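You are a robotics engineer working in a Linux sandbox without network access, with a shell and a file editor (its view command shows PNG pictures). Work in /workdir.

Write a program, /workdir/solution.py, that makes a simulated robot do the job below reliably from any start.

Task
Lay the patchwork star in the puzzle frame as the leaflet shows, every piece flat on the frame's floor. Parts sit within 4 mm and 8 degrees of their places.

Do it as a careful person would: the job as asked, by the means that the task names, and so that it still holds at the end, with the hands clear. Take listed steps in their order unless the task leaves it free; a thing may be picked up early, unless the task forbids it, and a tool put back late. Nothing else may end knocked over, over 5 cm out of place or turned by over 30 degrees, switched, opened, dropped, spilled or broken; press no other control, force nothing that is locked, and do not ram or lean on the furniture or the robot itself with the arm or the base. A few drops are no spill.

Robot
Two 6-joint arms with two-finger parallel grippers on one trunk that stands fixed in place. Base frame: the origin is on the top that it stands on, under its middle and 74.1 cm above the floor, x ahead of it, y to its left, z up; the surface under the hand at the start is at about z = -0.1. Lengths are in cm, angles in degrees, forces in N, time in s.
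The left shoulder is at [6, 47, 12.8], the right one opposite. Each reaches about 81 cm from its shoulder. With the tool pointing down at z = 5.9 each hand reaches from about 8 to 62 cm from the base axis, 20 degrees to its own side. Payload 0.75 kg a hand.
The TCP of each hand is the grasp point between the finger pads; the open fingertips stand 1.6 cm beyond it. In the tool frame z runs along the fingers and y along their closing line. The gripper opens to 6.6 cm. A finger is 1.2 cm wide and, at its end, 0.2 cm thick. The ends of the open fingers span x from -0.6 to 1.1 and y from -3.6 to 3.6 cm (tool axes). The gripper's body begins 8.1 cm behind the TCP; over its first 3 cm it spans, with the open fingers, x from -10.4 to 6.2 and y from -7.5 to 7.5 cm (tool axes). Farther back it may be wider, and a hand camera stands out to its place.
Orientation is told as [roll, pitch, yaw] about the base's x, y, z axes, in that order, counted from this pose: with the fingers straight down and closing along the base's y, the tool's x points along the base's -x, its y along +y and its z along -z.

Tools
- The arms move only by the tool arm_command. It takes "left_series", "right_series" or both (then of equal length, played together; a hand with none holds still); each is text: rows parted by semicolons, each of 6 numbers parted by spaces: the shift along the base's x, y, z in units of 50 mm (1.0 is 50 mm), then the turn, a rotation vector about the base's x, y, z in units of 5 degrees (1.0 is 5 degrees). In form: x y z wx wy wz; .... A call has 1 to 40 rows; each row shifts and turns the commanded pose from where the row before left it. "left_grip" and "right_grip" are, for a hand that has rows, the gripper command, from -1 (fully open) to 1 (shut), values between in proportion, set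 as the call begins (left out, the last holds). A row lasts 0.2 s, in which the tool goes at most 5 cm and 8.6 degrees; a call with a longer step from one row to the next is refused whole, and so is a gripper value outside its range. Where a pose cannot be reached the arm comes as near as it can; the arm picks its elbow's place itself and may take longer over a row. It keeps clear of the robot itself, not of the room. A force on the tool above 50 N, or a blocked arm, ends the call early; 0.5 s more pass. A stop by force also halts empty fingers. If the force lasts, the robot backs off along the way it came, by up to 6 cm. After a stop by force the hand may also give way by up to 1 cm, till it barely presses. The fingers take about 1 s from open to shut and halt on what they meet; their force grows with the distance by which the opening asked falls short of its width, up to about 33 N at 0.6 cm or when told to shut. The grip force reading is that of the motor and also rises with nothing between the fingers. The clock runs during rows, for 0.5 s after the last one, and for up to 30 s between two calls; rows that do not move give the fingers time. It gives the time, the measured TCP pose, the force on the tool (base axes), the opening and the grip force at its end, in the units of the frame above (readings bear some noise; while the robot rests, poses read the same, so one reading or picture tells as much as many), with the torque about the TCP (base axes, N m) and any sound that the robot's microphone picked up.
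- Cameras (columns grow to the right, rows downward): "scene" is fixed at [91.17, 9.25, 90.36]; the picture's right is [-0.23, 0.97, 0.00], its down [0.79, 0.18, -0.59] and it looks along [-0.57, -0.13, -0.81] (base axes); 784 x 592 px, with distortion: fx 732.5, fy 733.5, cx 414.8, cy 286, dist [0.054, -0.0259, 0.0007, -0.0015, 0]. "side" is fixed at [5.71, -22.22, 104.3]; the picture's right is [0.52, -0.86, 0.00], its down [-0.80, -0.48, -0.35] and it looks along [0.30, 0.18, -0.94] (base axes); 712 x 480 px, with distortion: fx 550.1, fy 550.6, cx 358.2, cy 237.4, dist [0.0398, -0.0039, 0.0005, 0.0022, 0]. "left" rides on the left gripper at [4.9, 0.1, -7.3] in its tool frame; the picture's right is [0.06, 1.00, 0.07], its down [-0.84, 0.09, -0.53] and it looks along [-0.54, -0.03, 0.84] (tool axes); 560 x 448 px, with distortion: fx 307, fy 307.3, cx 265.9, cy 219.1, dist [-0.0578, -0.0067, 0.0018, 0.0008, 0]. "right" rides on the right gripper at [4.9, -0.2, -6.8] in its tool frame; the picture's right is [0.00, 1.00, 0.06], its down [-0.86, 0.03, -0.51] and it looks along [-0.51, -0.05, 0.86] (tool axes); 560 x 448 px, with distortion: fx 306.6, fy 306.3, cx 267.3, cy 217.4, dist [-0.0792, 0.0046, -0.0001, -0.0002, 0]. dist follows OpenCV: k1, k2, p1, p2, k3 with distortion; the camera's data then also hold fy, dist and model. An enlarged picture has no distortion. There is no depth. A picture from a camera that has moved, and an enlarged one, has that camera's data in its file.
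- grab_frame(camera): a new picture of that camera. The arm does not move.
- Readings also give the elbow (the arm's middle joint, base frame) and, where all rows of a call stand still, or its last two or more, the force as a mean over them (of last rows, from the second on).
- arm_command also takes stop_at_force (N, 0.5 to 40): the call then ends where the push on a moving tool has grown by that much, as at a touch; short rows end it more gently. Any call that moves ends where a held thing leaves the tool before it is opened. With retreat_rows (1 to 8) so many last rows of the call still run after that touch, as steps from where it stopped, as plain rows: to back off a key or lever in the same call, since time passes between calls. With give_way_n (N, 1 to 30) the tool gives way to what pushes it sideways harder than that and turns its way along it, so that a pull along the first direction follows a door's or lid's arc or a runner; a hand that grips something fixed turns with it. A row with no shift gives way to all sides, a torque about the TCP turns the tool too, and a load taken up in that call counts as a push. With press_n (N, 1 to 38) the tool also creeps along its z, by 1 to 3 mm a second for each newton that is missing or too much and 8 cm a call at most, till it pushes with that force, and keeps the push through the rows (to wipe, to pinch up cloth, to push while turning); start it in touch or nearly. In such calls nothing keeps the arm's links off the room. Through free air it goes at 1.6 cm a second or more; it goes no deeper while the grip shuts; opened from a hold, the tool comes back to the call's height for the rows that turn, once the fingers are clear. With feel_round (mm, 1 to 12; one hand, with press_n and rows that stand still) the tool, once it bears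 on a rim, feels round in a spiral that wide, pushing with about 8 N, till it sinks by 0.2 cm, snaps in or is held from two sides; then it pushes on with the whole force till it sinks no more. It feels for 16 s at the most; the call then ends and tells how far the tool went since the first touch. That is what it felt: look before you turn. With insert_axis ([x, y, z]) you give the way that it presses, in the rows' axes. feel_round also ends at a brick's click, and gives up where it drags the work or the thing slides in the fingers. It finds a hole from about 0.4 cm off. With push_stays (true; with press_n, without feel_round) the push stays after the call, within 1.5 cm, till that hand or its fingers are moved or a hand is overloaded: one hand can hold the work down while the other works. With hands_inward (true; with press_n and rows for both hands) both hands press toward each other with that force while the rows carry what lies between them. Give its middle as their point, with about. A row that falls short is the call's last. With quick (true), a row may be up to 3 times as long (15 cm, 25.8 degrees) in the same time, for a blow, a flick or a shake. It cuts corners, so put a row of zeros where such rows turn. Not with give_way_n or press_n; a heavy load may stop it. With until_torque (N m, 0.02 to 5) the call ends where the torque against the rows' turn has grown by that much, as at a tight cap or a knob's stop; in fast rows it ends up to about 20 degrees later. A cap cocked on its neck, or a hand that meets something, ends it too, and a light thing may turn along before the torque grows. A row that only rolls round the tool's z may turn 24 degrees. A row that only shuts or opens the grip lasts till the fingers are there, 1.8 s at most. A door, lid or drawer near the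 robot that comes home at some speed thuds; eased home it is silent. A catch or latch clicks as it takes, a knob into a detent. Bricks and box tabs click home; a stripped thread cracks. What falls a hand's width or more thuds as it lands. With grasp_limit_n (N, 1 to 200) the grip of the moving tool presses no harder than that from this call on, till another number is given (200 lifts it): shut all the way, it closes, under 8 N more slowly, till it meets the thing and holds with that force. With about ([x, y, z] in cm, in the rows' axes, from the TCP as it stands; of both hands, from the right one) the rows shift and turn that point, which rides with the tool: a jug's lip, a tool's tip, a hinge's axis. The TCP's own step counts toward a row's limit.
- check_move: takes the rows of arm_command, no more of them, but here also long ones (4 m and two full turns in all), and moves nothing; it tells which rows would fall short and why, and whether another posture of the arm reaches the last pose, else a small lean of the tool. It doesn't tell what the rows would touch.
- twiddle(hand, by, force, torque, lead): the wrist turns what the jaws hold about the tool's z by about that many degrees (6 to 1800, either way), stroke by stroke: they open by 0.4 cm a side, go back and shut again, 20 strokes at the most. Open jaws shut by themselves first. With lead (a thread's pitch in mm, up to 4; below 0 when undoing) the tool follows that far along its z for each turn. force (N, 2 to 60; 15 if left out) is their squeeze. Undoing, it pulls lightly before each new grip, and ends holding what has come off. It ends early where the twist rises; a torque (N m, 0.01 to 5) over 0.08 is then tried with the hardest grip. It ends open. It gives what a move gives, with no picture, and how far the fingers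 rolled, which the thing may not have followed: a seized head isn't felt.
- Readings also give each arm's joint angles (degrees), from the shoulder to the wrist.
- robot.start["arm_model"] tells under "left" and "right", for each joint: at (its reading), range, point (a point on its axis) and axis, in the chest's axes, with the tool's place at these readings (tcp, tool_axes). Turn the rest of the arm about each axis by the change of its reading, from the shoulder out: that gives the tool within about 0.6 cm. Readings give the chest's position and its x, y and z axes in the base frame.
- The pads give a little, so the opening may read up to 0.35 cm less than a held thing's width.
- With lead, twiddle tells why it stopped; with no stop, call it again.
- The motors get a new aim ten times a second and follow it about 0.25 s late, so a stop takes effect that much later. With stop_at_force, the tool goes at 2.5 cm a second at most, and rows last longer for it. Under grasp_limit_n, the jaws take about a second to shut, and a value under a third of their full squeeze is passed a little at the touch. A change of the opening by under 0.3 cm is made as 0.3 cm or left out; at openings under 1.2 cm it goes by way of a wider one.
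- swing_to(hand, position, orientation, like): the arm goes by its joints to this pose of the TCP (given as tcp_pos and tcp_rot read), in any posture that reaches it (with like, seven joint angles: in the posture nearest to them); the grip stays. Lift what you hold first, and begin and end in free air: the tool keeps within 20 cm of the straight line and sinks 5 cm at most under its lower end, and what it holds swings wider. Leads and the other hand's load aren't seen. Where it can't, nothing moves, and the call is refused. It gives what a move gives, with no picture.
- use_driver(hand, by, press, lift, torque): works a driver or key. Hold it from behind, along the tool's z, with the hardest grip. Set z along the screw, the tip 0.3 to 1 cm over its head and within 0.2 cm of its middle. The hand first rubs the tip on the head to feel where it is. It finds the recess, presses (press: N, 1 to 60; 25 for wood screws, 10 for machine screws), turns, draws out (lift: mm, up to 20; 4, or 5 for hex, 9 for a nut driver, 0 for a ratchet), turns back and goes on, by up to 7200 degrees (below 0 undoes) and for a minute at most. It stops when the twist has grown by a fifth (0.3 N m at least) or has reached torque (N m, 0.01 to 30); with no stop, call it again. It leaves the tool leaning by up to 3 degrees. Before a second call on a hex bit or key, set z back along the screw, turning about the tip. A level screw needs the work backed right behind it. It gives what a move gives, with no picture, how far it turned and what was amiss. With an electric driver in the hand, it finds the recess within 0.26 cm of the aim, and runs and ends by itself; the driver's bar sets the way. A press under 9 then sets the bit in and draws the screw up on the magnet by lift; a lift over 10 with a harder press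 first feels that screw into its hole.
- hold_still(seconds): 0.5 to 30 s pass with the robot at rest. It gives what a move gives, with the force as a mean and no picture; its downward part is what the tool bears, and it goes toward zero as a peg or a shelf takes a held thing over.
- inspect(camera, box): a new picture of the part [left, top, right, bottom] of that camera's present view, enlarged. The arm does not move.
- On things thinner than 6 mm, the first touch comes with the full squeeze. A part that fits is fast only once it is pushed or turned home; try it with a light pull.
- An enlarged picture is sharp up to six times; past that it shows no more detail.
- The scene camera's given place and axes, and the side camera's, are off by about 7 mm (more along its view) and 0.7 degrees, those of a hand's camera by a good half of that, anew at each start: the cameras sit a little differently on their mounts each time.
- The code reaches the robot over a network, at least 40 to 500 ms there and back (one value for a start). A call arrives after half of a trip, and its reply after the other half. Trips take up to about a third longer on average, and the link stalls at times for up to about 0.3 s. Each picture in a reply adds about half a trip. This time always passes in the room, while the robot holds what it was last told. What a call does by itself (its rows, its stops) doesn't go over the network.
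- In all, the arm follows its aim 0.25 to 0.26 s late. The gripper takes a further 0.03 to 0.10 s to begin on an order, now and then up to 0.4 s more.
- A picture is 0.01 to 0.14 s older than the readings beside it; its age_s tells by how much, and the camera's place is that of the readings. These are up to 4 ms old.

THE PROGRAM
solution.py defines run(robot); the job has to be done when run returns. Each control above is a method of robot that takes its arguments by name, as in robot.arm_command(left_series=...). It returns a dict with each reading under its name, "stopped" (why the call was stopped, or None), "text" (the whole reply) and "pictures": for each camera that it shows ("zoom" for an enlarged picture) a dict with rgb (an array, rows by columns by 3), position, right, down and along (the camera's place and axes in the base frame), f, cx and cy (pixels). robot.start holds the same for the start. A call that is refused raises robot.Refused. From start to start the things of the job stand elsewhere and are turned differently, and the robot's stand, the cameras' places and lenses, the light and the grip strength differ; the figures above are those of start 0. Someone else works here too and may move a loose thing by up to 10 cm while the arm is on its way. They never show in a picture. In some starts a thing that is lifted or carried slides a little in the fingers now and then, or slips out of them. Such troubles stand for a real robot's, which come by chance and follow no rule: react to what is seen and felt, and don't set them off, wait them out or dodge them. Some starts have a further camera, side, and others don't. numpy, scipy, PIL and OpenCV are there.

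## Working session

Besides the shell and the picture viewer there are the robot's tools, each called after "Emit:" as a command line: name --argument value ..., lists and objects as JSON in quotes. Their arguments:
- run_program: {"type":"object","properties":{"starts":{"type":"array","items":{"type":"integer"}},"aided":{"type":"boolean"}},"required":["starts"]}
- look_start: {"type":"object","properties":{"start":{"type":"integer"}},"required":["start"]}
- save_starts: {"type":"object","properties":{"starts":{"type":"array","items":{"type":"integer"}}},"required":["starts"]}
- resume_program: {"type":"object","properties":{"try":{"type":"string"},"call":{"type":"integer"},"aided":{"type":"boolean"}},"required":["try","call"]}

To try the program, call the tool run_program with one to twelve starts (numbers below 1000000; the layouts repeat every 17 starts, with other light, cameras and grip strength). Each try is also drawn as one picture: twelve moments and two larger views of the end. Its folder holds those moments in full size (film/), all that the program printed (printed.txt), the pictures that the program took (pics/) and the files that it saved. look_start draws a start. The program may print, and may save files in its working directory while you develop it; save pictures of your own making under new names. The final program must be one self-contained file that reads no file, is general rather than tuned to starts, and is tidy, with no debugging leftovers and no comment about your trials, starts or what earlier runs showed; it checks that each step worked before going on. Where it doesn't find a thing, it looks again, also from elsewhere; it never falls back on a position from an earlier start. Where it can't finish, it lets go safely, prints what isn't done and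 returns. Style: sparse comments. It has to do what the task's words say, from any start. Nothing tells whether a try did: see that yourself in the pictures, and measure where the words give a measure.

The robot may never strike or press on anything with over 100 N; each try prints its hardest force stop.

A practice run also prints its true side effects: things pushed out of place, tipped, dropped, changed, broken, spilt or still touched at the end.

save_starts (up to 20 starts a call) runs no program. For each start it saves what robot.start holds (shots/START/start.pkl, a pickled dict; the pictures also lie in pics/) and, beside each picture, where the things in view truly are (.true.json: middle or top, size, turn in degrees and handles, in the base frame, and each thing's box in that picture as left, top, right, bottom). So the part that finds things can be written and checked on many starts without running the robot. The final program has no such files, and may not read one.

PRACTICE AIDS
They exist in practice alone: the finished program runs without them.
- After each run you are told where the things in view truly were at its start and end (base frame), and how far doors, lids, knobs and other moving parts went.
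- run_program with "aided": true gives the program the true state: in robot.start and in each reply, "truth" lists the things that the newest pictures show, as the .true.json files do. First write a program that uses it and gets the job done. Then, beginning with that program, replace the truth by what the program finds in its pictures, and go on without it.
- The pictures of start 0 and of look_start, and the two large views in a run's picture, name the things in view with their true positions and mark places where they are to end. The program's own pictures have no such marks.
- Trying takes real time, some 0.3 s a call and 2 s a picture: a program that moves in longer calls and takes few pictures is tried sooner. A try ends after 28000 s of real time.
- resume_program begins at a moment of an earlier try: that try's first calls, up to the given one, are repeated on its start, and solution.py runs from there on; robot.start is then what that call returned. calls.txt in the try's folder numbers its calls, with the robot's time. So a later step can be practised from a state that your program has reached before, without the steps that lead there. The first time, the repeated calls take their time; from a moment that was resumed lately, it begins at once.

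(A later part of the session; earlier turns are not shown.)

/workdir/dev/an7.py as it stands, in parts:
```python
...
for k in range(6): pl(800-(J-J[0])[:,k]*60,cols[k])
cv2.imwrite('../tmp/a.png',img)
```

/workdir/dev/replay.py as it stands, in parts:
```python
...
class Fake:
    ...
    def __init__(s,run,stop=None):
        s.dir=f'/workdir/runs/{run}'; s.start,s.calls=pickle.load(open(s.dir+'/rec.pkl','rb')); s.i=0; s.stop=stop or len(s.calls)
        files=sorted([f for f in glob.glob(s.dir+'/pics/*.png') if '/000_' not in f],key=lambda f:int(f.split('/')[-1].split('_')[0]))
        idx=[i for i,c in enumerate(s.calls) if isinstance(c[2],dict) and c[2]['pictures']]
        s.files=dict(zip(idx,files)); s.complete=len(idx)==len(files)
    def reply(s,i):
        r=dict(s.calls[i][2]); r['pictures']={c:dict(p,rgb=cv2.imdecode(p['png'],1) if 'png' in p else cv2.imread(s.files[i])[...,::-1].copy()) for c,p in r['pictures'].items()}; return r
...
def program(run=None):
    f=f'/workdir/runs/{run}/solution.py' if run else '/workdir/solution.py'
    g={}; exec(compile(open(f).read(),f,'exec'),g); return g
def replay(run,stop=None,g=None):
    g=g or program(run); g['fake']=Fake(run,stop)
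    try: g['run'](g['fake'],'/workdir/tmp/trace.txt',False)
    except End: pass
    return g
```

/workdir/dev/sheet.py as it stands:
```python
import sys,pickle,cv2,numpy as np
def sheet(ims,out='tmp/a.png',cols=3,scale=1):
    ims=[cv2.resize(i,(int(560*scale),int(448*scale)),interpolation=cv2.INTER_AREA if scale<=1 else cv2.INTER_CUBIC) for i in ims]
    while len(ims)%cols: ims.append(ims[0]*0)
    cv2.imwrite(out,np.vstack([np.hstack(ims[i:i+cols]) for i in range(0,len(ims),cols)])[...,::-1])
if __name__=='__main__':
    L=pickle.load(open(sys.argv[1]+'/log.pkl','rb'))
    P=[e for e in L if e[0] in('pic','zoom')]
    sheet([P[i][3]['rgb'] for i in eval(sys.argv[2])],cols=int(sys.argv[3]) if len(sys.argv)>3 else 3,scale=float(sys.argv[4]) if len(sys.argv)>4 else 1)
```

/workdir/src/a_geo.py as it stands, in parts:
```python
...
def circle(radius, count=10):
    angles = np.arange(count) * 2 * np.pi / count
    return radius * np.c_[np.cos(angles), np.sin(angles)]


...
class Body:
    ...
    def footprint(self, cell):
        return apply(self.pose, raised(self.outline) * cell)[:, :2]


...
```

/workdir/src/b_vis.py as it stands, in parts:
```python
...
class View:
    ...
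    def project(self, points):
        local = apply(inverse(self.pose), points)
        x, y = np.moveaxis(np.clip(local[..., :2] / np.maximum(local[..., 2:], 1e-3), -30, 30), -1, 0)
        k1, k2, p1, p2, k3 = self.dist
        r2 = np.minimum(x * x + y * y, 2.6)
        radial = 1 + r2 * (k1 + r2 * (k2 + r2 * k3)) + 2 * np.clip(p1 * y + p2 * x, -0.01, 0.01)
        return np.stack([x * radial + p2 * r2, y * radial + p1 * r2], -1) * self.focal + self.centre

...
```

```bash
cd /workdir && tail -n +33 runs/015_start4/trace.txt | cut -c1-200 | head -70; tail -12 runs/015_start4/trace.txt
```

```text
[60 174s] TAKE green left (10.85 13.16 0.61 y20 t0.0) -> (29.70 6.68 1.91 y3 t0.0) slot 1 cost 0.21 yaw 0 lean 0 vs truth [0.65 0.26 0.14] -0.2 tilt 0
[64 180s]   piece sup 1.00 n62 sides 4 all 1.00 n62 [-0.8  0.  -0.  -0.  -0.  -0.1]
[65 182s]     settle True 1 [ 0.4  0.7 -3.5 -0.6 -0.2  0.1] [0.9, 0.6, 0.7]
[66 182s]   piece sup 1.00 n61 sides 4 all 1.00 n61 [ 0.1  0.1  0.1  0.  -0.   0. ]
[68 186s]     settle True 2 [ 0.8 -0.7  0.6 -0.7 -0.2 -0. ] [1.3, -1.9, -0.2]
[69 186s]   piece sup 1.00 n61 sides 4 all 1.00 n61 [-0.2 -0.4  0.3 -0.   0.  -0. ]
[71 189s]   piece sup 1.00 n56 sides 4 all 1.00 n56 [-0.4  1.   0.1 -0.1  0.2 -0.1]
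[71 189s]   held 1.14 knob [-0.1 -0.  -1. ] axis [-0.2  0.7]
[75 197s]   inhand sup 1.00 n56 sides 4 all 1.00 n56 [ 0.1  0.  -0.2 -0.  -0.1  0.1] knob [ 0.  -0.  -1.3] axis [-0.2  0.6]
[75 197s]   frame l  True sup 0.94 n156 sides 8 all 0.94 n156 [ 1.1  1.4 -0.  -0.1  0.1  0.1] cell 4.391 (36.61 0.46 1.69 y4 t0.0)
[76 199s]     settle True 1 [-1.3 -0.3 -0.2  0.  -0.3  0.2] [-1.4, 1.0, 0.5]
[78 201s]   inhand sup 1.00 n56 sides 4 all 1.00 n56 [ 0.  -0.  -0.1 -0.  -0.1 -0. ] knob [ 0.1 -0.1 -1.3] axis [-0.1  0.6]
[78 201s]   frame l  True sup 0.99 n92 sides 3 all 0.99 n92 [ 0.  -0.3 -0.1  0.  -0.   0. ] cell 4.391 (36.61 0.46 1.71 y4 t0.0)
[80 203s]     settle True 2 [-0.2 -0.  -0.4 -0.1 -0.  -0.2] [0.8, -0.2, 1.1]
[84 208s]     settle True 3 [-0.3  0.6 -0.4 -0.4 -0.4  0.2] [2.3, -3.5, -0.3]
[85 208s]   inhand sup 1.00 n56 sides 4 all 1.00 n56 [ 0.1  0.1 -0.2 -0.   0.   0. ] knob [ 0.1  0.  -1.5] axis [-0.1  0.6]
[85 208s]   frame l  True sup 0.96 n100 sides 4 all 0.96 n100 [ 0.3  0.4 -0.5  0.1 -0.1 -0.1] cell 4.387 (36.59 0.44 1.71 y4 t0.0)
[97 222s]     settle False 12 [ 0.3  0.2  0.6 -1.2 -0.6  0.1] [1.6, -2.4, 0.2]
[100 225s]     settle True 3 [ 0.8 -0.1 -0.7 -1.3 -0.7  0. ] [0.2, 1.1, -0.3]
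[105 234s]   frame l  True sup 1.00 n284 sides 8 all 1.00 n338 [ 0.9 -1.4  0.2 -0.2  0.1 -0.1] cell 4.389 (36.53 0.52 1.69 y4 t0.0)
[105 234s] LAID green moved [ 0.8 -0.9 -1.2 -1.3 -0.7 -0. ] off [0.69 0.02 0.02 0.14] from aim 1.3 open 16 known 17 vs truth [0.77 0.36 0.01] -0.5 tilt 0 frame vs truth [ 0.73  0.42 -0.01] -0.3 tilt 0
[107 238s] TAKE green left (33.09 23.27 0.95 y58 t0.0) -> (42.67 7.51 1.89 y94 t0.0) slot 0 cost 0.22 yaw 0 lean 0 vs truth [ 0.69  0.47 -0.02] -0.6 tilt 0
[111 244s]   piece sup 0.98 n63 sides 4 all 0.98 n63 [-0.2 -0.3  0.2 -0.1  0.  -0.2]
[112 246s]     settle True 1 [-0.9 -0.3 -1.5 -0.7 -0.5 -0.3] [-1.1, 0.9, 0.2]
[113 246s]   piece sup 1.00 n63 sides 4 all 1.00 n63 [-0.  -0.3  0.3 -0.2  0.1  0.1]
[114 249s]     settle True 1 [ 0.3 -0.4 -0.5 -0.6 -0.5  0.2] [0.9, -0.5, 2.0]
[115 249s]   piece sup 1.00 n61 sides 4 all 1.00 n61 [ 0.3  0.2 -0.2 -0.1  0.  -0.2]
[117 252s]   piece sup 1.00 n56 sides 4 all 1.00 n56 [-0.9  0.6 -0.  -0.1  0.   0.1]
[117 252s]   held 1.14 knob [-0.7 -0.1  0. ] axis [-0.1  0.7]
[121 260s]   inhand sup 1.00 n55 sides 4 all 1.00 n55 [-0.2  0.   0.2  0.   0.  -0. ] knob [-0.9 -0.   0.3] axis [-0.2  0.7]
[121 260s]   frame l  True sup 1.00 n92 sides 4 all 1.00 n123 [ 0.2 -1.4  0.2  0.1  0.  -0.1] cell 4.387 (36.42 0.56 1.71 y4 t0.0)
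[122 261s]     settle True 1 [ 1.7  0.1  3.  -0.3 -0.5 -0. ] [2.4, -2.7, -0.5]
[124 263s]   inhand sup 1.00 n56 sides 4 all 1.00 n56 [-0.   0.1  0.3 -0.  -0.1  0. ] knob [-0.9  0.1  0.5] axis [-0.1  0.7]
[124 263s]   frame l  True sup 0.94 n86 sides 4 all 0.95 n109 [-0.1 -0.   0.4  0.1 -0.1  0. ] cell 4.389 (36.42 0.56 1.71 y4 t0.0)
[126 266s]     settle True 2 [ 0.6 -0.2  1.  -0.5  0.2  0.1] [0.6, 0.1, 0.8]
[128 268s]     settle True 1 [-0.6  0.9 -0.7 -0.6  0.1  0.1] [0.8, -1.2, 0.6]
[129 268s]   inhand sup 1.00 n56 sides 4 all 1.00 n56 [ 0.  -0.1 -0.1 -0.   0.  -0. ] knob [-0.9 -0.   0.5] axis [-0.1  0.7]
[129 268s]   frame l  True sup 0.90 n83 sides 4 all 0.92 n98 [-0.2 -0.   0.2 -0.  -0.2 -0. ] cell 4.390 (36.42 0.57 1.72 y4 t0.0)
[135 275s]     settle True 6 [-0.1  0.5 -0.  -0.9 -0.4 -0.1] [1.3, -2.3, 0.9]
[137 277s]     settle True 2 [-0.   0.1 -0.7 -1.  -0.4 -0.1] [-1.8, 1.7, 0.8]
[142 287s]   frame l  True sup 1.00 n116 sides 6 all 1.00 n207 [-1.4 -0.9 -0.  -0.  -0.   0.1] cell 4.391 (36.47 0.67 1.71 y4 t0.0)
[142 287s] LAID green moved [ 0.5  0.3 -1.1 -1.  -0.4 -0. ] off [1.09 0.01 0.   0.13] from aim 0.5 open 15 known 17 vs truth [0.68 0.45 0.04] -0.0 tilt 0 frame vs truth [0.67 0.47 0.01] -0.2 tilt 0
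[145 300s] TAKE green right (42.63 -37.59 1.09 y50 t0.0) -> (30.34 -6.34 1.91 y94 t0.0) slot 2 cost 0.37 yaw 0 lean 0 vs truth [  0.63 -44.89  -0.78] -44.3 tilt 0
[149 306s]   piece sup 1.00 n56 sides 4 all 1.00 n56 [-0.2  0.1 -0.   0.1 -0.   0.1]
[150 308s]     settle True 1 [-0.1 -1.  -2.3  0.1 -0.4 -0. ] [-0.4, 0.7, 0.4]
[151 308s]   piece sup 1.00 n54 sides 4 all 1.00 n54 [ 0.2  0.2  0.3 -0.   0.  -0.1]
[152 310s]     settle True 1 [ 0.7 -0.2 -1.   0.1 -0.6 -0.1] [0.9, 0.0, 1.2]
[153 310s]   piece sup 1.00 n56 sides 4 all 1.00 n56 [ 0.1 -0.4 -0.3  0.  -0.  -0.1]
[155 313s]   piece sup 1.00 n50 sides 4 all 1.00 n50 [-1.1  1.2  0.  -0.1  0.1 -0. ]
[155 313s]   held 1.14 knob [-1.4  0.1 -0.3] axis [0.8 0.7]
[159 323s]   inhand sup 0.94 n48 sides 4 all 0.94 n48 [-0.3 -0.2 -0.   0.   0.2 -0. ] knob [-1.7 -0.1 -0.3] axis [0.6 0.7]
[159 323s]   frame r  True sup 0.97 n159 sides 7 all 0.98 n176 [-0.5  0.1 -0.8  0.1 -0.5 -0.3] cell 4.389 (36.45 0.70 1.78 y4 t0.0)
[161 326s]     settle True 2 [-0.1  0.2  0.2  0.7 -0.1  0. ] [-1.4, -0.4, -0.5]
[163 328s]   inhand sup 1.00 n49 sides 4 all 1.00 n49 [ 0.1  0.1  0.1 -0.   0.1  0. ] knob [-1.7  0.1 -0.2] axis [0.5 0.7]
[163 328s]   frame r  True sup 0.84 n129 sides 4 all 0.86 n145 [-0.1  0.6 -1.2  0.1  0.  -0.2] cell 4.384 (36.48 0.78 1.85 y4 t0.0)
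[164 329s]     settle True 1 [-0.4 -1.  -0.7  0.  -0.   0.2] [0.1, 1.0, 1.0]
[166 332s]     settle True 1 [-0.1 -0.4  0.5  0.8 -0.5 -0.2] [-0.4, 0.2, 1.1]
[167 332s]   inhand sup 1.00 n49 sides 4 all 1.00 n49 [ 0.1  0.   0.   0.   0.  -0. ] knob [-1.6  0.1 -0.2] axis [0.4 0.7]
[167 332s]   frame r  True sup 0.88 n113 sides 3 all 0.89 n122 [-0.3 -0.1 -0.8  0.2  0.1  0. ] cell 4.380 (36.51 0.84 1.88 y4 t0.0)
[173 339s]     settle True 6 [ 0.2 -0.2  1.2  0.5 -0.7 -0. ] [1.7, 2.7, -0.5]
[174 340s]     settle True 1 [ 0.4  0.1 -0.6  0.6 -0.6 -0. ] [0.1, 0.4, -0.5]
[179 349s]   frame r  True sup 1.00 n235 sides 8 all 1.00 n331 [ 0.5  1.3  2.1 -0.4 -0.  -0.2] cell 4.380 (36.44 0.74 1.81 y4 t0.0)
[179 349s] LAID green moved [ 0.5 -0.8 -1.7  0.6 -0.7 -0. ] off [1.2  0.1  0.05 0.16] from aim 0.4 open 14 known 17 vs truth [  1.7  -12.49   0.12] 0.0 tilt 0 frame vs truth [0.64 0.74 0.11] 0.2 tilt 
[182 365s] TAKE green left (42.50 40.63 0.96 y13 t0.0) -> (43.48 -5.34 2.00 y-86 t0.0) slot 3 cost 6.85 yaw -130 lean -28 vs truth [ 0.6  33.53 -0.91] 9.5 tilt 0
[186 372s]   piece sup 0.98 n42 sides 4 all 0.98 n42 [-0.4 -0.2 -0.5 -0.  -0.   0.4]
[187 374s]     settle True 1 [ 1.2 -0.1  0.8 -0.4 -0.9  0.5] [-0.6, 0.7, 0.7]
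[188 374s]   piece sup 1.00 n47 sides 4 all 1.00 n47 [-0.2 -0.  -0.4  0.  -0.  -0.2]
[190 378s]     settle True 2 [ 0.4  0.2  0.1  0.5 -0.9 -0.4] [-2.6, 0.3, 0.1]
[191 378s]   piece sup 0.84 n64 sides 3 all 0.84 n64 [ 0.  -0.1 -0.  -0.   0.  -0.3]
[193 380s]   piece sup 0.83 n59 sides 2 all 0.83 n59 [-0.   0.4  0.1 -0.   0.1  0.3]
  File "solution.py", line 1323, in g
    r=f(s,*a,**k)
  File "solution.py", line 1194, in take
    self.sight_piece(arm, piece, spread_of(0.3, 0.1, 0.5, 2))
    ~~~~~~~~~~~~~~~~^^^^^^^^^^^^^^^^^^^^^^^^^^^^^^^^^^^^^^^^^
  File "solution.py", line 1323, in g
    r=f(s,*a,**k)
  File "solution.py", line 1208, in sight_piece
    raise Trouble("the piece is not where it was")
<run_path>.Trouble: the piece is not where it was

[507 890s] real 846 cpu 26 pics 119
```

```bash
cd /workdir && grep -E "TAKE|LAID|TROUB|False|held" runs/015_start4/trace.txt | cut -c1-170; grep "frame" runs/015_start4/trace.txt | grep -v LAID | tail -32 | cut -c1-150
```

```text
[60 174s] TAKE green left (10.85 13.16 0.61 y20 t0.0) -> (29.70 6.68 1.91 y3 t0.0) slot 1 cost 0.21 yaw 0 lean 0 vs truth [0.65 0.26 0.14] -0.2 tilt 0
[71 189s]   held 1.14 knob [-0.1 -0.  -1. ] axis [-0.2  0.7]
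[97 222s]     settle False 12 [ 0.3  0.2  0.6 -1.2 -0.6  0.1] [1.6, -2.4, 0.2]
[105 234s] LAID green moved [ 0.8 -0.9 -1.2 -1.3 -0.7 -0. ] off [0.69 0.02 0.02 0.14] from aim 1.3 open 16 known 17 vs truth [0.77 0.36 0.01] -0.5 tilt 0 frame vs truth [
[107 238s] TAKE green left (33.09 23.27 0.95 y58 t0.0) -> (42.67 7.51 1.89 y94 t0.0) slot 0 cost 0.22 yaw 0 lean 0 vs truth [ 0.69  0.47 -0.02] -0.6 tilt 0
[117 252s]   held 1.14 knob [-0.7 -0.1  0. ] axis [-0.1  0.7]
[142 287s] LAID green moved [ 0.5  0.3 -1.1 -1.  -0.4 -0. ] off [1.09 0.01 0.   0.13] from aim 0.5 open 15 known 17 vs truth [0.68 0.45 0.04] -0.0 tilt 0 frame vs truth [
[145 300s] TAKE green right (42.63 -37.59 1.09 y50 t0.0) -> (30.34 -6.34 1.91 y94 t0.0) slot 2 cost 0.37 yaw 0 lean 0 vs truth [  0.63 -44.89  -0.78] -44.3 tilt 0
[155 313s]   held 1.14 knob [-1.4  0.1 -0.3] axis [0.8 0.7]
[179 349s] LAID green moved [ 0.5 -0.8 -1.7  0.6 -0.7 -0. ] off [1.2  0.1  0.05 0.16] from aim 0.4 open 14 known 17 vs truth [  1.7  -12.49   0.12] 0.0 tilt 0 frame vs tr
[182 365s] TAKE green left (42.50 40.63 0.96 y13 t0.0) -> (43.48 -5.34 2.00 y-86 t0.0) slot 3 cost 6.85 yaw -130 lean -28 vs truth [ 0.6  33.53 -0.91] 9.5 tilt 0
[193 380s]   held 1.12 knob [ 0.4 -0.3  0.2] axis [26.4 -0.2]
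[220 417s]     settle False 12 [ 0.8 -0.7  0.6  0.7  1.   0. ] [-1.2, 1.5, 2.0]
[223 421s]     settle False 3 [ 0.2  0.7 -1.5  1.3  1.   0.4] [1.9, -2.1, 5.2]
[229 432s] LAID green moved [-0.2  0.5 -2.1  1.3  1.   1. ] off [0.19 0.02 0.   0.45] from aim 1.5 open 13 known 17 vs truth [  1.6  -12.52   0.11] 0.8 tilt 0 frame vs tr
[233 452s] TAKE white right (35.84 -38.68 1.17 y-170 t0.1) -> (37.19 -6.83 1.98 y-131 t0.0) slot 6 cost 0.35 yaw 50 lean 0 vs truth [1.02 0.34 0.2 ] -0.4 tilt 0
[245 468s]   held 1.13 knob [ 0.7 -0.1  1.1] axis [-0.3 -0.2]
[276 514s] LAID white moved [ 1.1 -0.4 -0.7  0.4 -0.9  0.7] off [1.01 0.03 0.02 0.03] from aim 0.3 open 12 known 17 vs truth [0.55 0.59 0.09] -0.4 tilt 0 frame vs truth [
[278 520s] TAKE white right (28.46 -39.59 1.21 y144 t0.1) -> (29.37 -0.38 1.96 y140 t0.0) slot 5 cost 0.40 yaw 140 lean 0 vs truth [0.84 0.48 0.24] -0.1 tilt 0
[297 544s]   held 1.13 knob [-0.6  0.   1.3] axis [-0.4  0.4]
[314 570s]     settle False 3 [-0.4  0.  -1.3  0.8 -0.8  0.1] [1.3, 0.0, 2.9]
[319 580s] LAID white moved [ 0.4 -0.1 -1.5  0.8 -0.8  0.1] off [0.98 0.01 0.   0.03] from aim 0.7 open 11 known 17 vs truth [0.6  0.63 0.09] -0.4 tilt 0 frame vs truth [
[321 585s] TAKE white right (35.63 -25.40 1.09 y-43 t0.0) -> (43.99 0.80 1.96 y-40 t0.0) slot 7 cost 1.55 yaw -50 lean -20 vs truth [0.86 0.55 0.12] 0.2 tilt 0
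[332 600s]   held 1.13 knob [ 0.5 -0.2  0.3] axis [18.7 -0.2]
[360 636s]     settle False 5 [ 0.2  0.8  1.7  0.3 -0.4 -0.1] [2.0, 2.4, -0.9]
[365 641s]     settle False 3 [ 0.3 -0.6 -1.9 -0.7  0.6 -0. ] [-1.1, -0.3, 0.4]
[370 650s] LAID white moved [-0.7 -0.2 -2.2 -0.7  0.6  0.1] off [0.68 0.02 0.   0.05] from aim 0.9 open 10 known 17 vs truth [0.52 0.55 0.1 ] -0.3 tilt 0 frame vs truth [
[373 664s] TAKE white right (15.39 -20.39 0.56 y144 t0.1) -> (36.07 7.46 1.97 y50 t0.0) slot 4 cost 1.68 yaw 10 lean 20 vs truth [0.67 0.48 0.09] -0.3 tilt 0
[384 679s]   held 1.13 knob [-0.6 -0.1 -0.2] axis [-19.1   0.4]
[403 706s]     settle False 3 [-0.2 -0.2 -1.7 -0.9  0.3 -0. ] [-2.1, -2.8, 0.2]
[409 716s] LAID white moved [ 0.1 -0.3 -1.9 -0.9  0.3 -0.6] off [0.42 0.   0.01 0.37] from aim 0.8 open 9 known 17 vs truth [0.6  0.52 0.12] 0.0 tilt 0 frame vs truth [0.
[411 724s] TAKE red right (47.64 -33.26 1.73 y-77 t0.2) -> (40.00 -5.35 1.99 y-176 t0.0) slot 10 cost 0.38 yaw 0 lean 0 vs truth [0.8  0.8  0.76] 0.5 tilt 0
[423 740s]   held 1.14 knob [-0.3 -0.3  1.5] axis [-0.5 -0.2]
[449 782s]     settle False 12 [-0.1  0.3 -0.5  1.1 -0.9  0.1] [-1.6, -2.2, -2.4]
[452 785s]     settle False 3 [-0.8 -1.3 -0.3  0.8 -0.8 -0.1] [-2.0, -2.8, 0.6]
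[457 794s] LAID red moved [-0.3  0.3 -0.6  0.8 -0.8 -1.3] off [1.26 0.02 0.   0.94] from aim 2.1 open 8 known 17 vs truth [0.57 0.51 0.12] 0.2 tilt 0 frame vs truth [0.59
[461 814s] TAKE red left (43.51 20.87 0.86 y-131 t0.0) -> (31.06 -3.19 1.99 y94 t0.0) slot 9 cost 0.80 yaw -10 lean -10 vs truth [ 0.38  0.56 -0.11] 0.0 tilt 0
[474 830s]   held 1.13 knob [ 0.9  0.1 -0.9] axis [ 9.8 -0.5]
[495 865s]     settle False 3 [ 0.4  1.9 -2.6 -0.4 -0.   0.3] [-0.1, 1.5, 8.2]
[501 876s] LAID red moved [ 0.2  1.5 -2.9 -0.3 -0.   1.9] off [1.51 0.02 0.02 1.59] from aim 0.4 open 7 known 17 vs truth [0.61 0.5  0.11] 1.8 tilt 0 frame vs truth [0.63
[503 884s] TAKE red left (22.70 35.39 0.90 y-57 t0.0) -> (33.29 5.68 1.98 y4 t0.0) slot 8 cost 1.04 yaw 0 lean -10 vs truth [ 0.29  0.48 -0.07] 0.1 tilt 0
[507 890s] TROUBLE the piece is not where it was
[159 323s]   frame r  True sup 0.97 n159 sides 7 all 0.98 n176 [-0.5  0.1 -0.8  0.1 -0.5 -0.3] cell 4.389 (36.45 0.70 1.78 y4 t0.0)
[163 328s]   frame r  True sup 0.84 n129 sides 4 all 0.86 n145 [-0.1  0.6 -1.2  0.1  0.  -0.2] cell 4.384 (36.48 0.78 1.85 y4 t0.0)
[167 332s]   frame r  True sup 0.88 n113 sides 3 all 0.89 n122 [-0.3 -0.1 -0.8  0.2  0.1  0. ] cell 4.380 (36.51 0.84 1.88 y4 t0.0)
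[179 349s]   frame r  True sup 1.00 n235 sides 8 all 1.00 n331 [ 0.5  1.3  2.1 -0.4 -0.  -0.2] cell 4.380 (36.44 0.74 1.81 y4 t0.0)
[197 391s]   frame l  True sup 0.97 n91 sides 3 all 0.97 n91 [-0.4  0.4 -0.1  0.1  0.  -0.2] cell 4.382 (36.48 0.71 1.82 y4 t0.0)
[200 395s]   frame l  True sup 0.92 n106 sides 3 all 0.92 n106 [-0.2  0.2  0.7  0.1 -0.   0. ] cell 4.384 (36.53 0.67 1.82 y4 t0.0)
[208 403s]   frame l  True sup 0.96 n141 sides 4 all 0.96 n141 [ 0.3  0.7  0.7 -0.   0.1 -0. ] cell 4.387 (36.56 0.63 1.80 y4 t0.0)
[229 432s]   frame l  True sup 1.00 n113 sides 8 all 1.00 n195 [-1.5  1.9 -1.2 -0.2  0.1 -0.2] cell 4.390 (36.64 0.47 1.79 y4 t0.0)
[249 478s]   frame r  True sup 1.00 n110 sides 5 all 1.00 n220 [ 0.2  1.6  0.7 -0.2  0.3  0.1] cell 4.391 (36.57 0.36 1.78 y4 t0.0)
[252 483s]   frame r  True sup 1.00 n89 sides 4 all 1.00 n212 [-0.1  0.1 -0.5 -0.1  0.   0. ] cell 4.390 (36.57 0.35 1.78 y4 t0.0)
[257 488s]   frame r  True sup 1.00 n74 sides 4 all 1.00 n199 [-0.1  0.2  0.1 -0.  -0.  -0. ] cell 4.390 (36.57 0.34 1.78 y4 t0.0)
[276 514s]   frame r  True sup 1.00 n123 sides 5 all 1.00 n275 [-1.4  1.7  0.   0.1  0.  -0.3] cell 4.390 (36.66 0.21 1.77 y5 t0.0)
[301 555s]   frame r  True sup 0.99 n97 sides 4 all 0.96 n181 [ 0.3  0.1  0.2  0.1 -0.1  0.1] cell 4.390 (36.69 0.20 1.77 y5 t0.0)
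[304 560s]   frame r  True sup 1.00 n73 sides 4 all 0.98 n153 [-0.  -0.1 -0.1  0.  -0.   0. ] cell 4.390 (36.69 0.20 1.77 y5 t0.0)
[310 566s]   frame r  True sup 1.00 n66 sides 5 all 1.00 n146 [ 0.1 -0.2 -0.1  0.1  0.   0. ] cell 4.390 (36.69 0.20 1.77 y5 t0.0)
[319 580s]   frame r  True sup 1.00 n120 sides 4 all 1.00 n303 [-0.1 -0.4 -0.  -0.  -0.  -0. ] cell 4.390 (36.70 0.21 1.77 y5 t0.0)
[336 608s]   frame r  True sup 1.00 n82 sides 4 all 0.96 n168 [-0.3  0.2 -0.6  0.1 -0.1 -0.1] cell 4.389 (36.67 0.17 1.76 y5 t0.0)
[339 612s]   frame r  True sup 1.00 n50 sides 2 all 1.00 n121 [-0.2  0.1  0.2  0.  -0.   0. ] cell 4.390 (36.68 0.17 1.76 y5 t0.0)
[361 636s]   frame r  True sup 1.00 n45 sides 2 all 1.00 n98 [ 0.3  0.1 -0.4  0.   0.1  0. ] cell 4.388 (36.66 0.17 1.77 y5 t0.0)
[370 650s]   frame r  True sup 1.00 n125 sides 5 all 1.00 n353 [ 0.1 -0.3  0.  -0.1 -0.  -0. ] cell 4.389 (36.66 0.17 1.78 y5 t0.0)
[388 689s]   frame r  True sup 1.00 n55 sides 3 all 0.99 n150 [-0.   0.4  0.4 -0.   0.1  0. ] cell 4.388 (36.66 0.17 1.79 y5 t0.0)
[391 692s]   frame r  True sup 1.00 n44 sides 3 all 0.99 n150 [ 0.  -0.  -0.1 -0.   0.   0. ] cell 4.388 (36.66 0.16 1.79 y5 t0.0)
[397 699s]   frame r  True sup 1.00 n50 sides 2 all 0.99 n155 [ 0.1 -0.2 -0.   0.  -0.   0. ] cell 4.388 (36.66 0.16 1.78 y5 t0.0)
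[409 716s]   frame r  True sup 1.00 n94 sides 3 all 1.00 n280 [-0.1 -1.5  0.  -0.   0.   0.2] cell 4.387 (36.64 0.26 1.79 y4 t0.0)
[428 758s]   frame r  True sup 0.98 n54 sides 3 all 0.98 n239 [-0.9  0.9  0.4 -0.1  0.  -0.1] cell 4.387 (36.67 0.22 1.80 y4 t0.0)
[432 763s]   frame r  True sup 1.00 n41 sides 2 all 0.96 n215 [ 0.1 -0.1  0.2 -0.1 -0.   0. ] cell 4.388 (36.66 0.21 1.80 y4 t0.0)
[437 768s]   frame r  True sup 1.00 n38 sides 2 all 0.98 n202 [ 0.1 -0.  -0.1 -0.  -0.   0. ] cell 4.388 (36.66 0.21 1.80 y4 t0.0)
[457 794s]   frame r  True sup 1.00 n152 sides 5 all 1.00 n512 [ 0.1  1.1 -0.1  0.1  0.   0.3] cell 4.388 (36.69 0.15 1.80 y4 t0.0)
[479 847s]   frame l  True sup 0.94 n54 sides 4 all 0.99 n309 [-0.   1.  -1.   0.   0.1  0.2] cell 4.386 (36.70 0.09 1.78 y4 t0.0)
[482 851s]   frame l  True sup 1.00 n27 sides 1 all 0.99 n243 [ 0.1  0.1  0.2  0.  -0.   0. ] cell 4.386 (36.70 0.09 1.78 y4 t0.0)
[487 856s]   frame l  True sup 1.00 n25 sides 1 all 0.98 n231 [ 0.2 -0.2 -0.1  0.1  0.   0.1] cell 4.386 (36.69 0.09 1.78 y4 t0.0)
[501 876s]   frame l  True sup 1.00 n150 sides 5 all 0.99 n518 [ 0.9  0.4 -0.  -0.  -0.1 -0.1] cell 4.387 (36.63 0.06 1.78 y4 t0.0)
```

View /workdir/runs/015_start4/film.png

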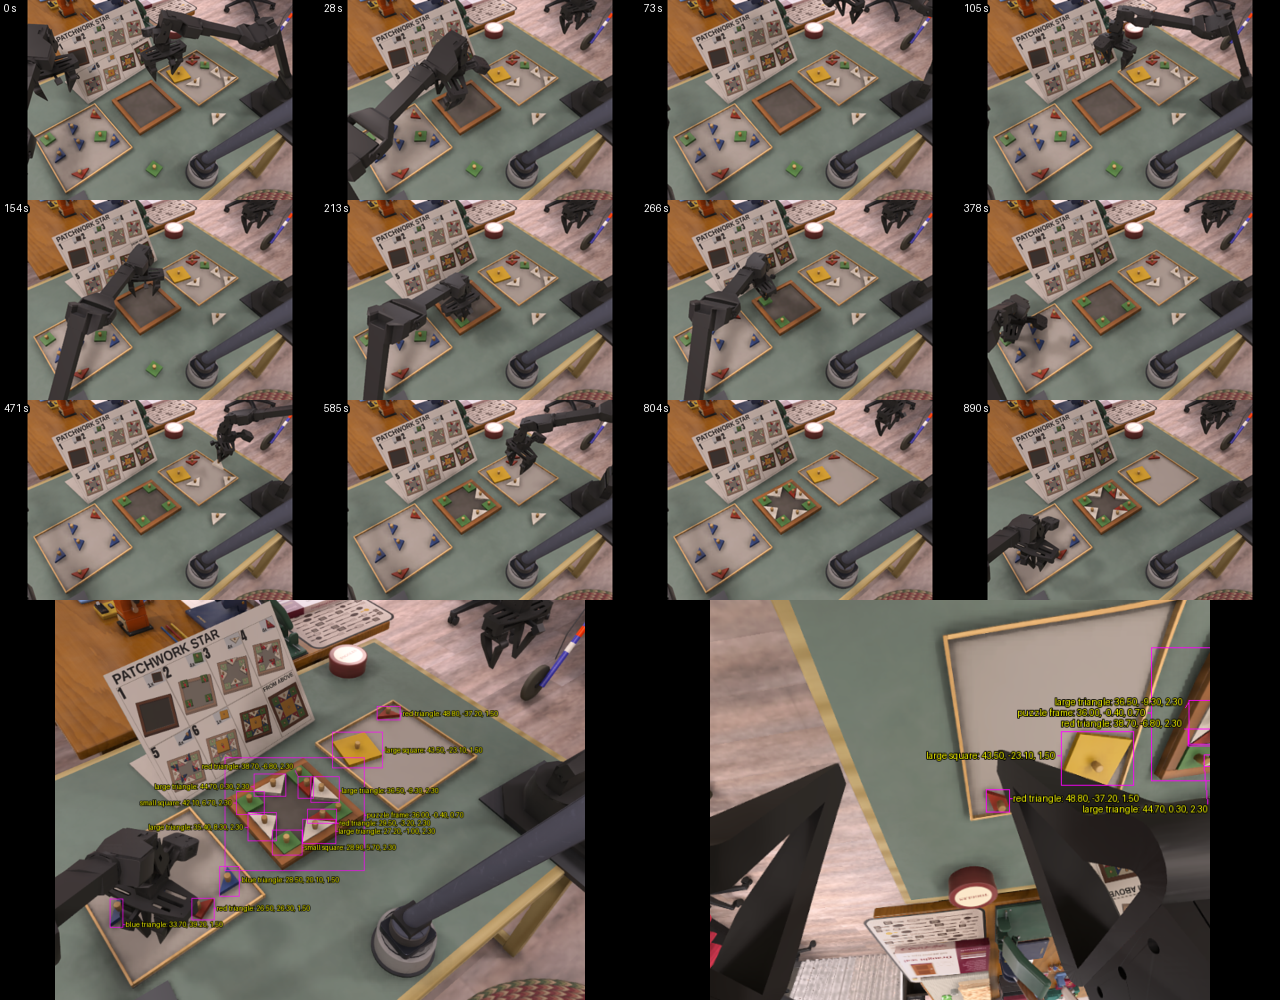

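```bash
cd /workdir/dev && cat > show.py <<'EOF'
"""show.py RUN call [call ...] : draws the fits made on the pictures of those calls"""
import sys
from replay import *
from sheet import sheet
def collect(run,calls,g=None):
    g=g or program(run); old=g['fit']; got={}
    def fit(view,spreads,others,cell,*a,**k):
        r=old(view,spreads,others,cell,*a,**k); i=g['fake'].i
        if i in calls:
            if i not in got: got[i]=np.clip(view.rgb,0,255).astype(np.uint8).copy()
            im=got[i]; m=(view.clear>0.5).astype(np.uint8); im[(m-cv2.erode(m,np.ones((3,3))))>0]=(255,0,255)
            for b,e in r[0].items():
                if e.count:
                    for p,ok in zip(view.project(g['apply'](b.pose,e.local*cell)),e.good):
                        cv2.circle(im,tuple(int(v) for v in np.round(p*16)),12,(0,255,255) if ok else (255,0,0),-1,cv2.LINE_AA,4)
        return r
    g['fit']=fit; replay(run,max(calls),g); ims=[]
    for c in calls:
        im=got[c] if c in got else next(iter(g['fake'].reply(c-1)['pictures'].values()))['rgb']
        cv2.putText(im,str(c),(5,440),0,.6,(255,255,0),1,cv2.LINE_AA); ims.append(im)
    return g,ims
def room_image(job):
    r=job.room; im=np.zeros(r.table.shape+(3,),np.uint8); im[r.depth<-1]=(70,70,70); im[r.low]=(140,140,140); im[r.table]=(0,170,0); im[r.depth>0]//=2; im[r.depth>0,0]+=90
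    for b in [job.scene.frame]+job.scene.pieces:
        cv2.polylines(im,[((b.footprint(job.scene.cell)-r.grid.low)/r.grid.step)[:,::-1].astype(np.int32)],True,(255,255,255))
    out=np.zeros((448,560,3),np.uint8); out[:im.shape[0],:im.shape[1]]=im[::-1,::-1]; return out
if __name__=='__main__':
    calls=[int(c) for c in sys.argv[2:] if c.isdigit()]; g,ims=collect(sys.argv[1],calls,program() if 'new' in sys.argv else None)
    if 'room' in sys.argv: ims.append(room_image(g['_G']['job']))
    sheet(ims,'../tmp/a.png',cols=min(3,len(ims)) if len(ims)!=4 else 2,scale=1 if len(ims)>2 else 1.4)
EOF
rm -f ../tmp/a.png; python show.py 015_start4 163 167 410 482 200 room; grep -A9 "^\[411" ../runs/015_start4/trace.txt | cut -c1-150
```

```text
[411 724s] TAKE red right (47.64 -33.26 1.73 y-77 t0.2) -> (40.00 -5.35 1.99 y-176 t0.0) slot 10 cost 0.38 yaw 0 lean 0 vs truth [0.8  0.8  0.76] 0.5 
[414 729s]   piece sup 1.00 n51 sides 3 all 1.00 n51 [ 0.6 -2.9 -2.9  0.3  0.   0.2]
[415 731s]     settle True 1 [ 0.1  0.4 -2.6  0.3 -0.7  0.4] [-0.6, 0.7, 0.7]
[416 731s]   piece sup 1.00 n53 sides 3 all 1.00 n53 [-0.1 -0.8 -2.5  0.2  0.   0. ]
[420 738s]     settle True 4 [-0.4 -0.1 -0.5  0.3 -0.2 -0.2] [-1.9, -0.5, -0.7]
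[421 738s]   piece sup 1.00 n49 sides 3 all 1.00 n49 [ 0.2 -0.1 -0.6  0.1 -0.  -0.1]
[423 740s]   piece sup 1.00 n38 sides 3 all 1.00 n38 [ 0.2 -0.  -0.3  0.   0.  -0.5]
[423 740s]   held 1.14 knob [-0.3 -0.3  1.5] axis [-0.5 -0.2]
[428 758s]   inhand sup 0.70 n37 sides 3 all 0.70 n37 [-0.2  0.1  0.1  0.1  0.1 -0.4] knob [-0.5 -0.1  1.6] axis [-0.5 -0.1]
[428 758s]   frame r  True sup 0.98 n54 sides 3 all 0.98 n239 [-0.9  0.9  0.4 -0.1  0.  -0.1] cell 4.387 (36.67 0.22 1.80 y4 t0.0)Traceback (most recent call last):
  File "/workdir/dev/show.py", line 28, in <module>
    calls=[int(c) for c in sys.argv[2:] if c.isdigit()]; g,ims=collect(sys.argv[1],calls,program() if 'new' in sys.argv else None)
                                                               ~~~~~~~^^^^^^^^^^^^^^^^^^^^^^^^^^^^^^^^^^^^^^^^^^^^^^^^^^^^^^^^^^^^
  File "/workdir/dev/show.py", line 19, in collect
    im=got[c] if c in got else next(iter(g['fake'].reply(c-1)['pictures'].values()))['rgb']
                               ~~~~^^^^^^^^^^^^^^^^^^^^^^^^^^^^^^^^^^^^^^^^^^^^^^^^^
StopIteration
```

View /workdir/tmp/a.png

```text
The path /workdir/tmp/a.png does not exist. Please provide a valid path.
```

```bash
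cd /workdir/dev && rm -f ../tmp/a.png; python show.py 015_start4 163 167 411 428 200 room
```

```text
(no output)
```

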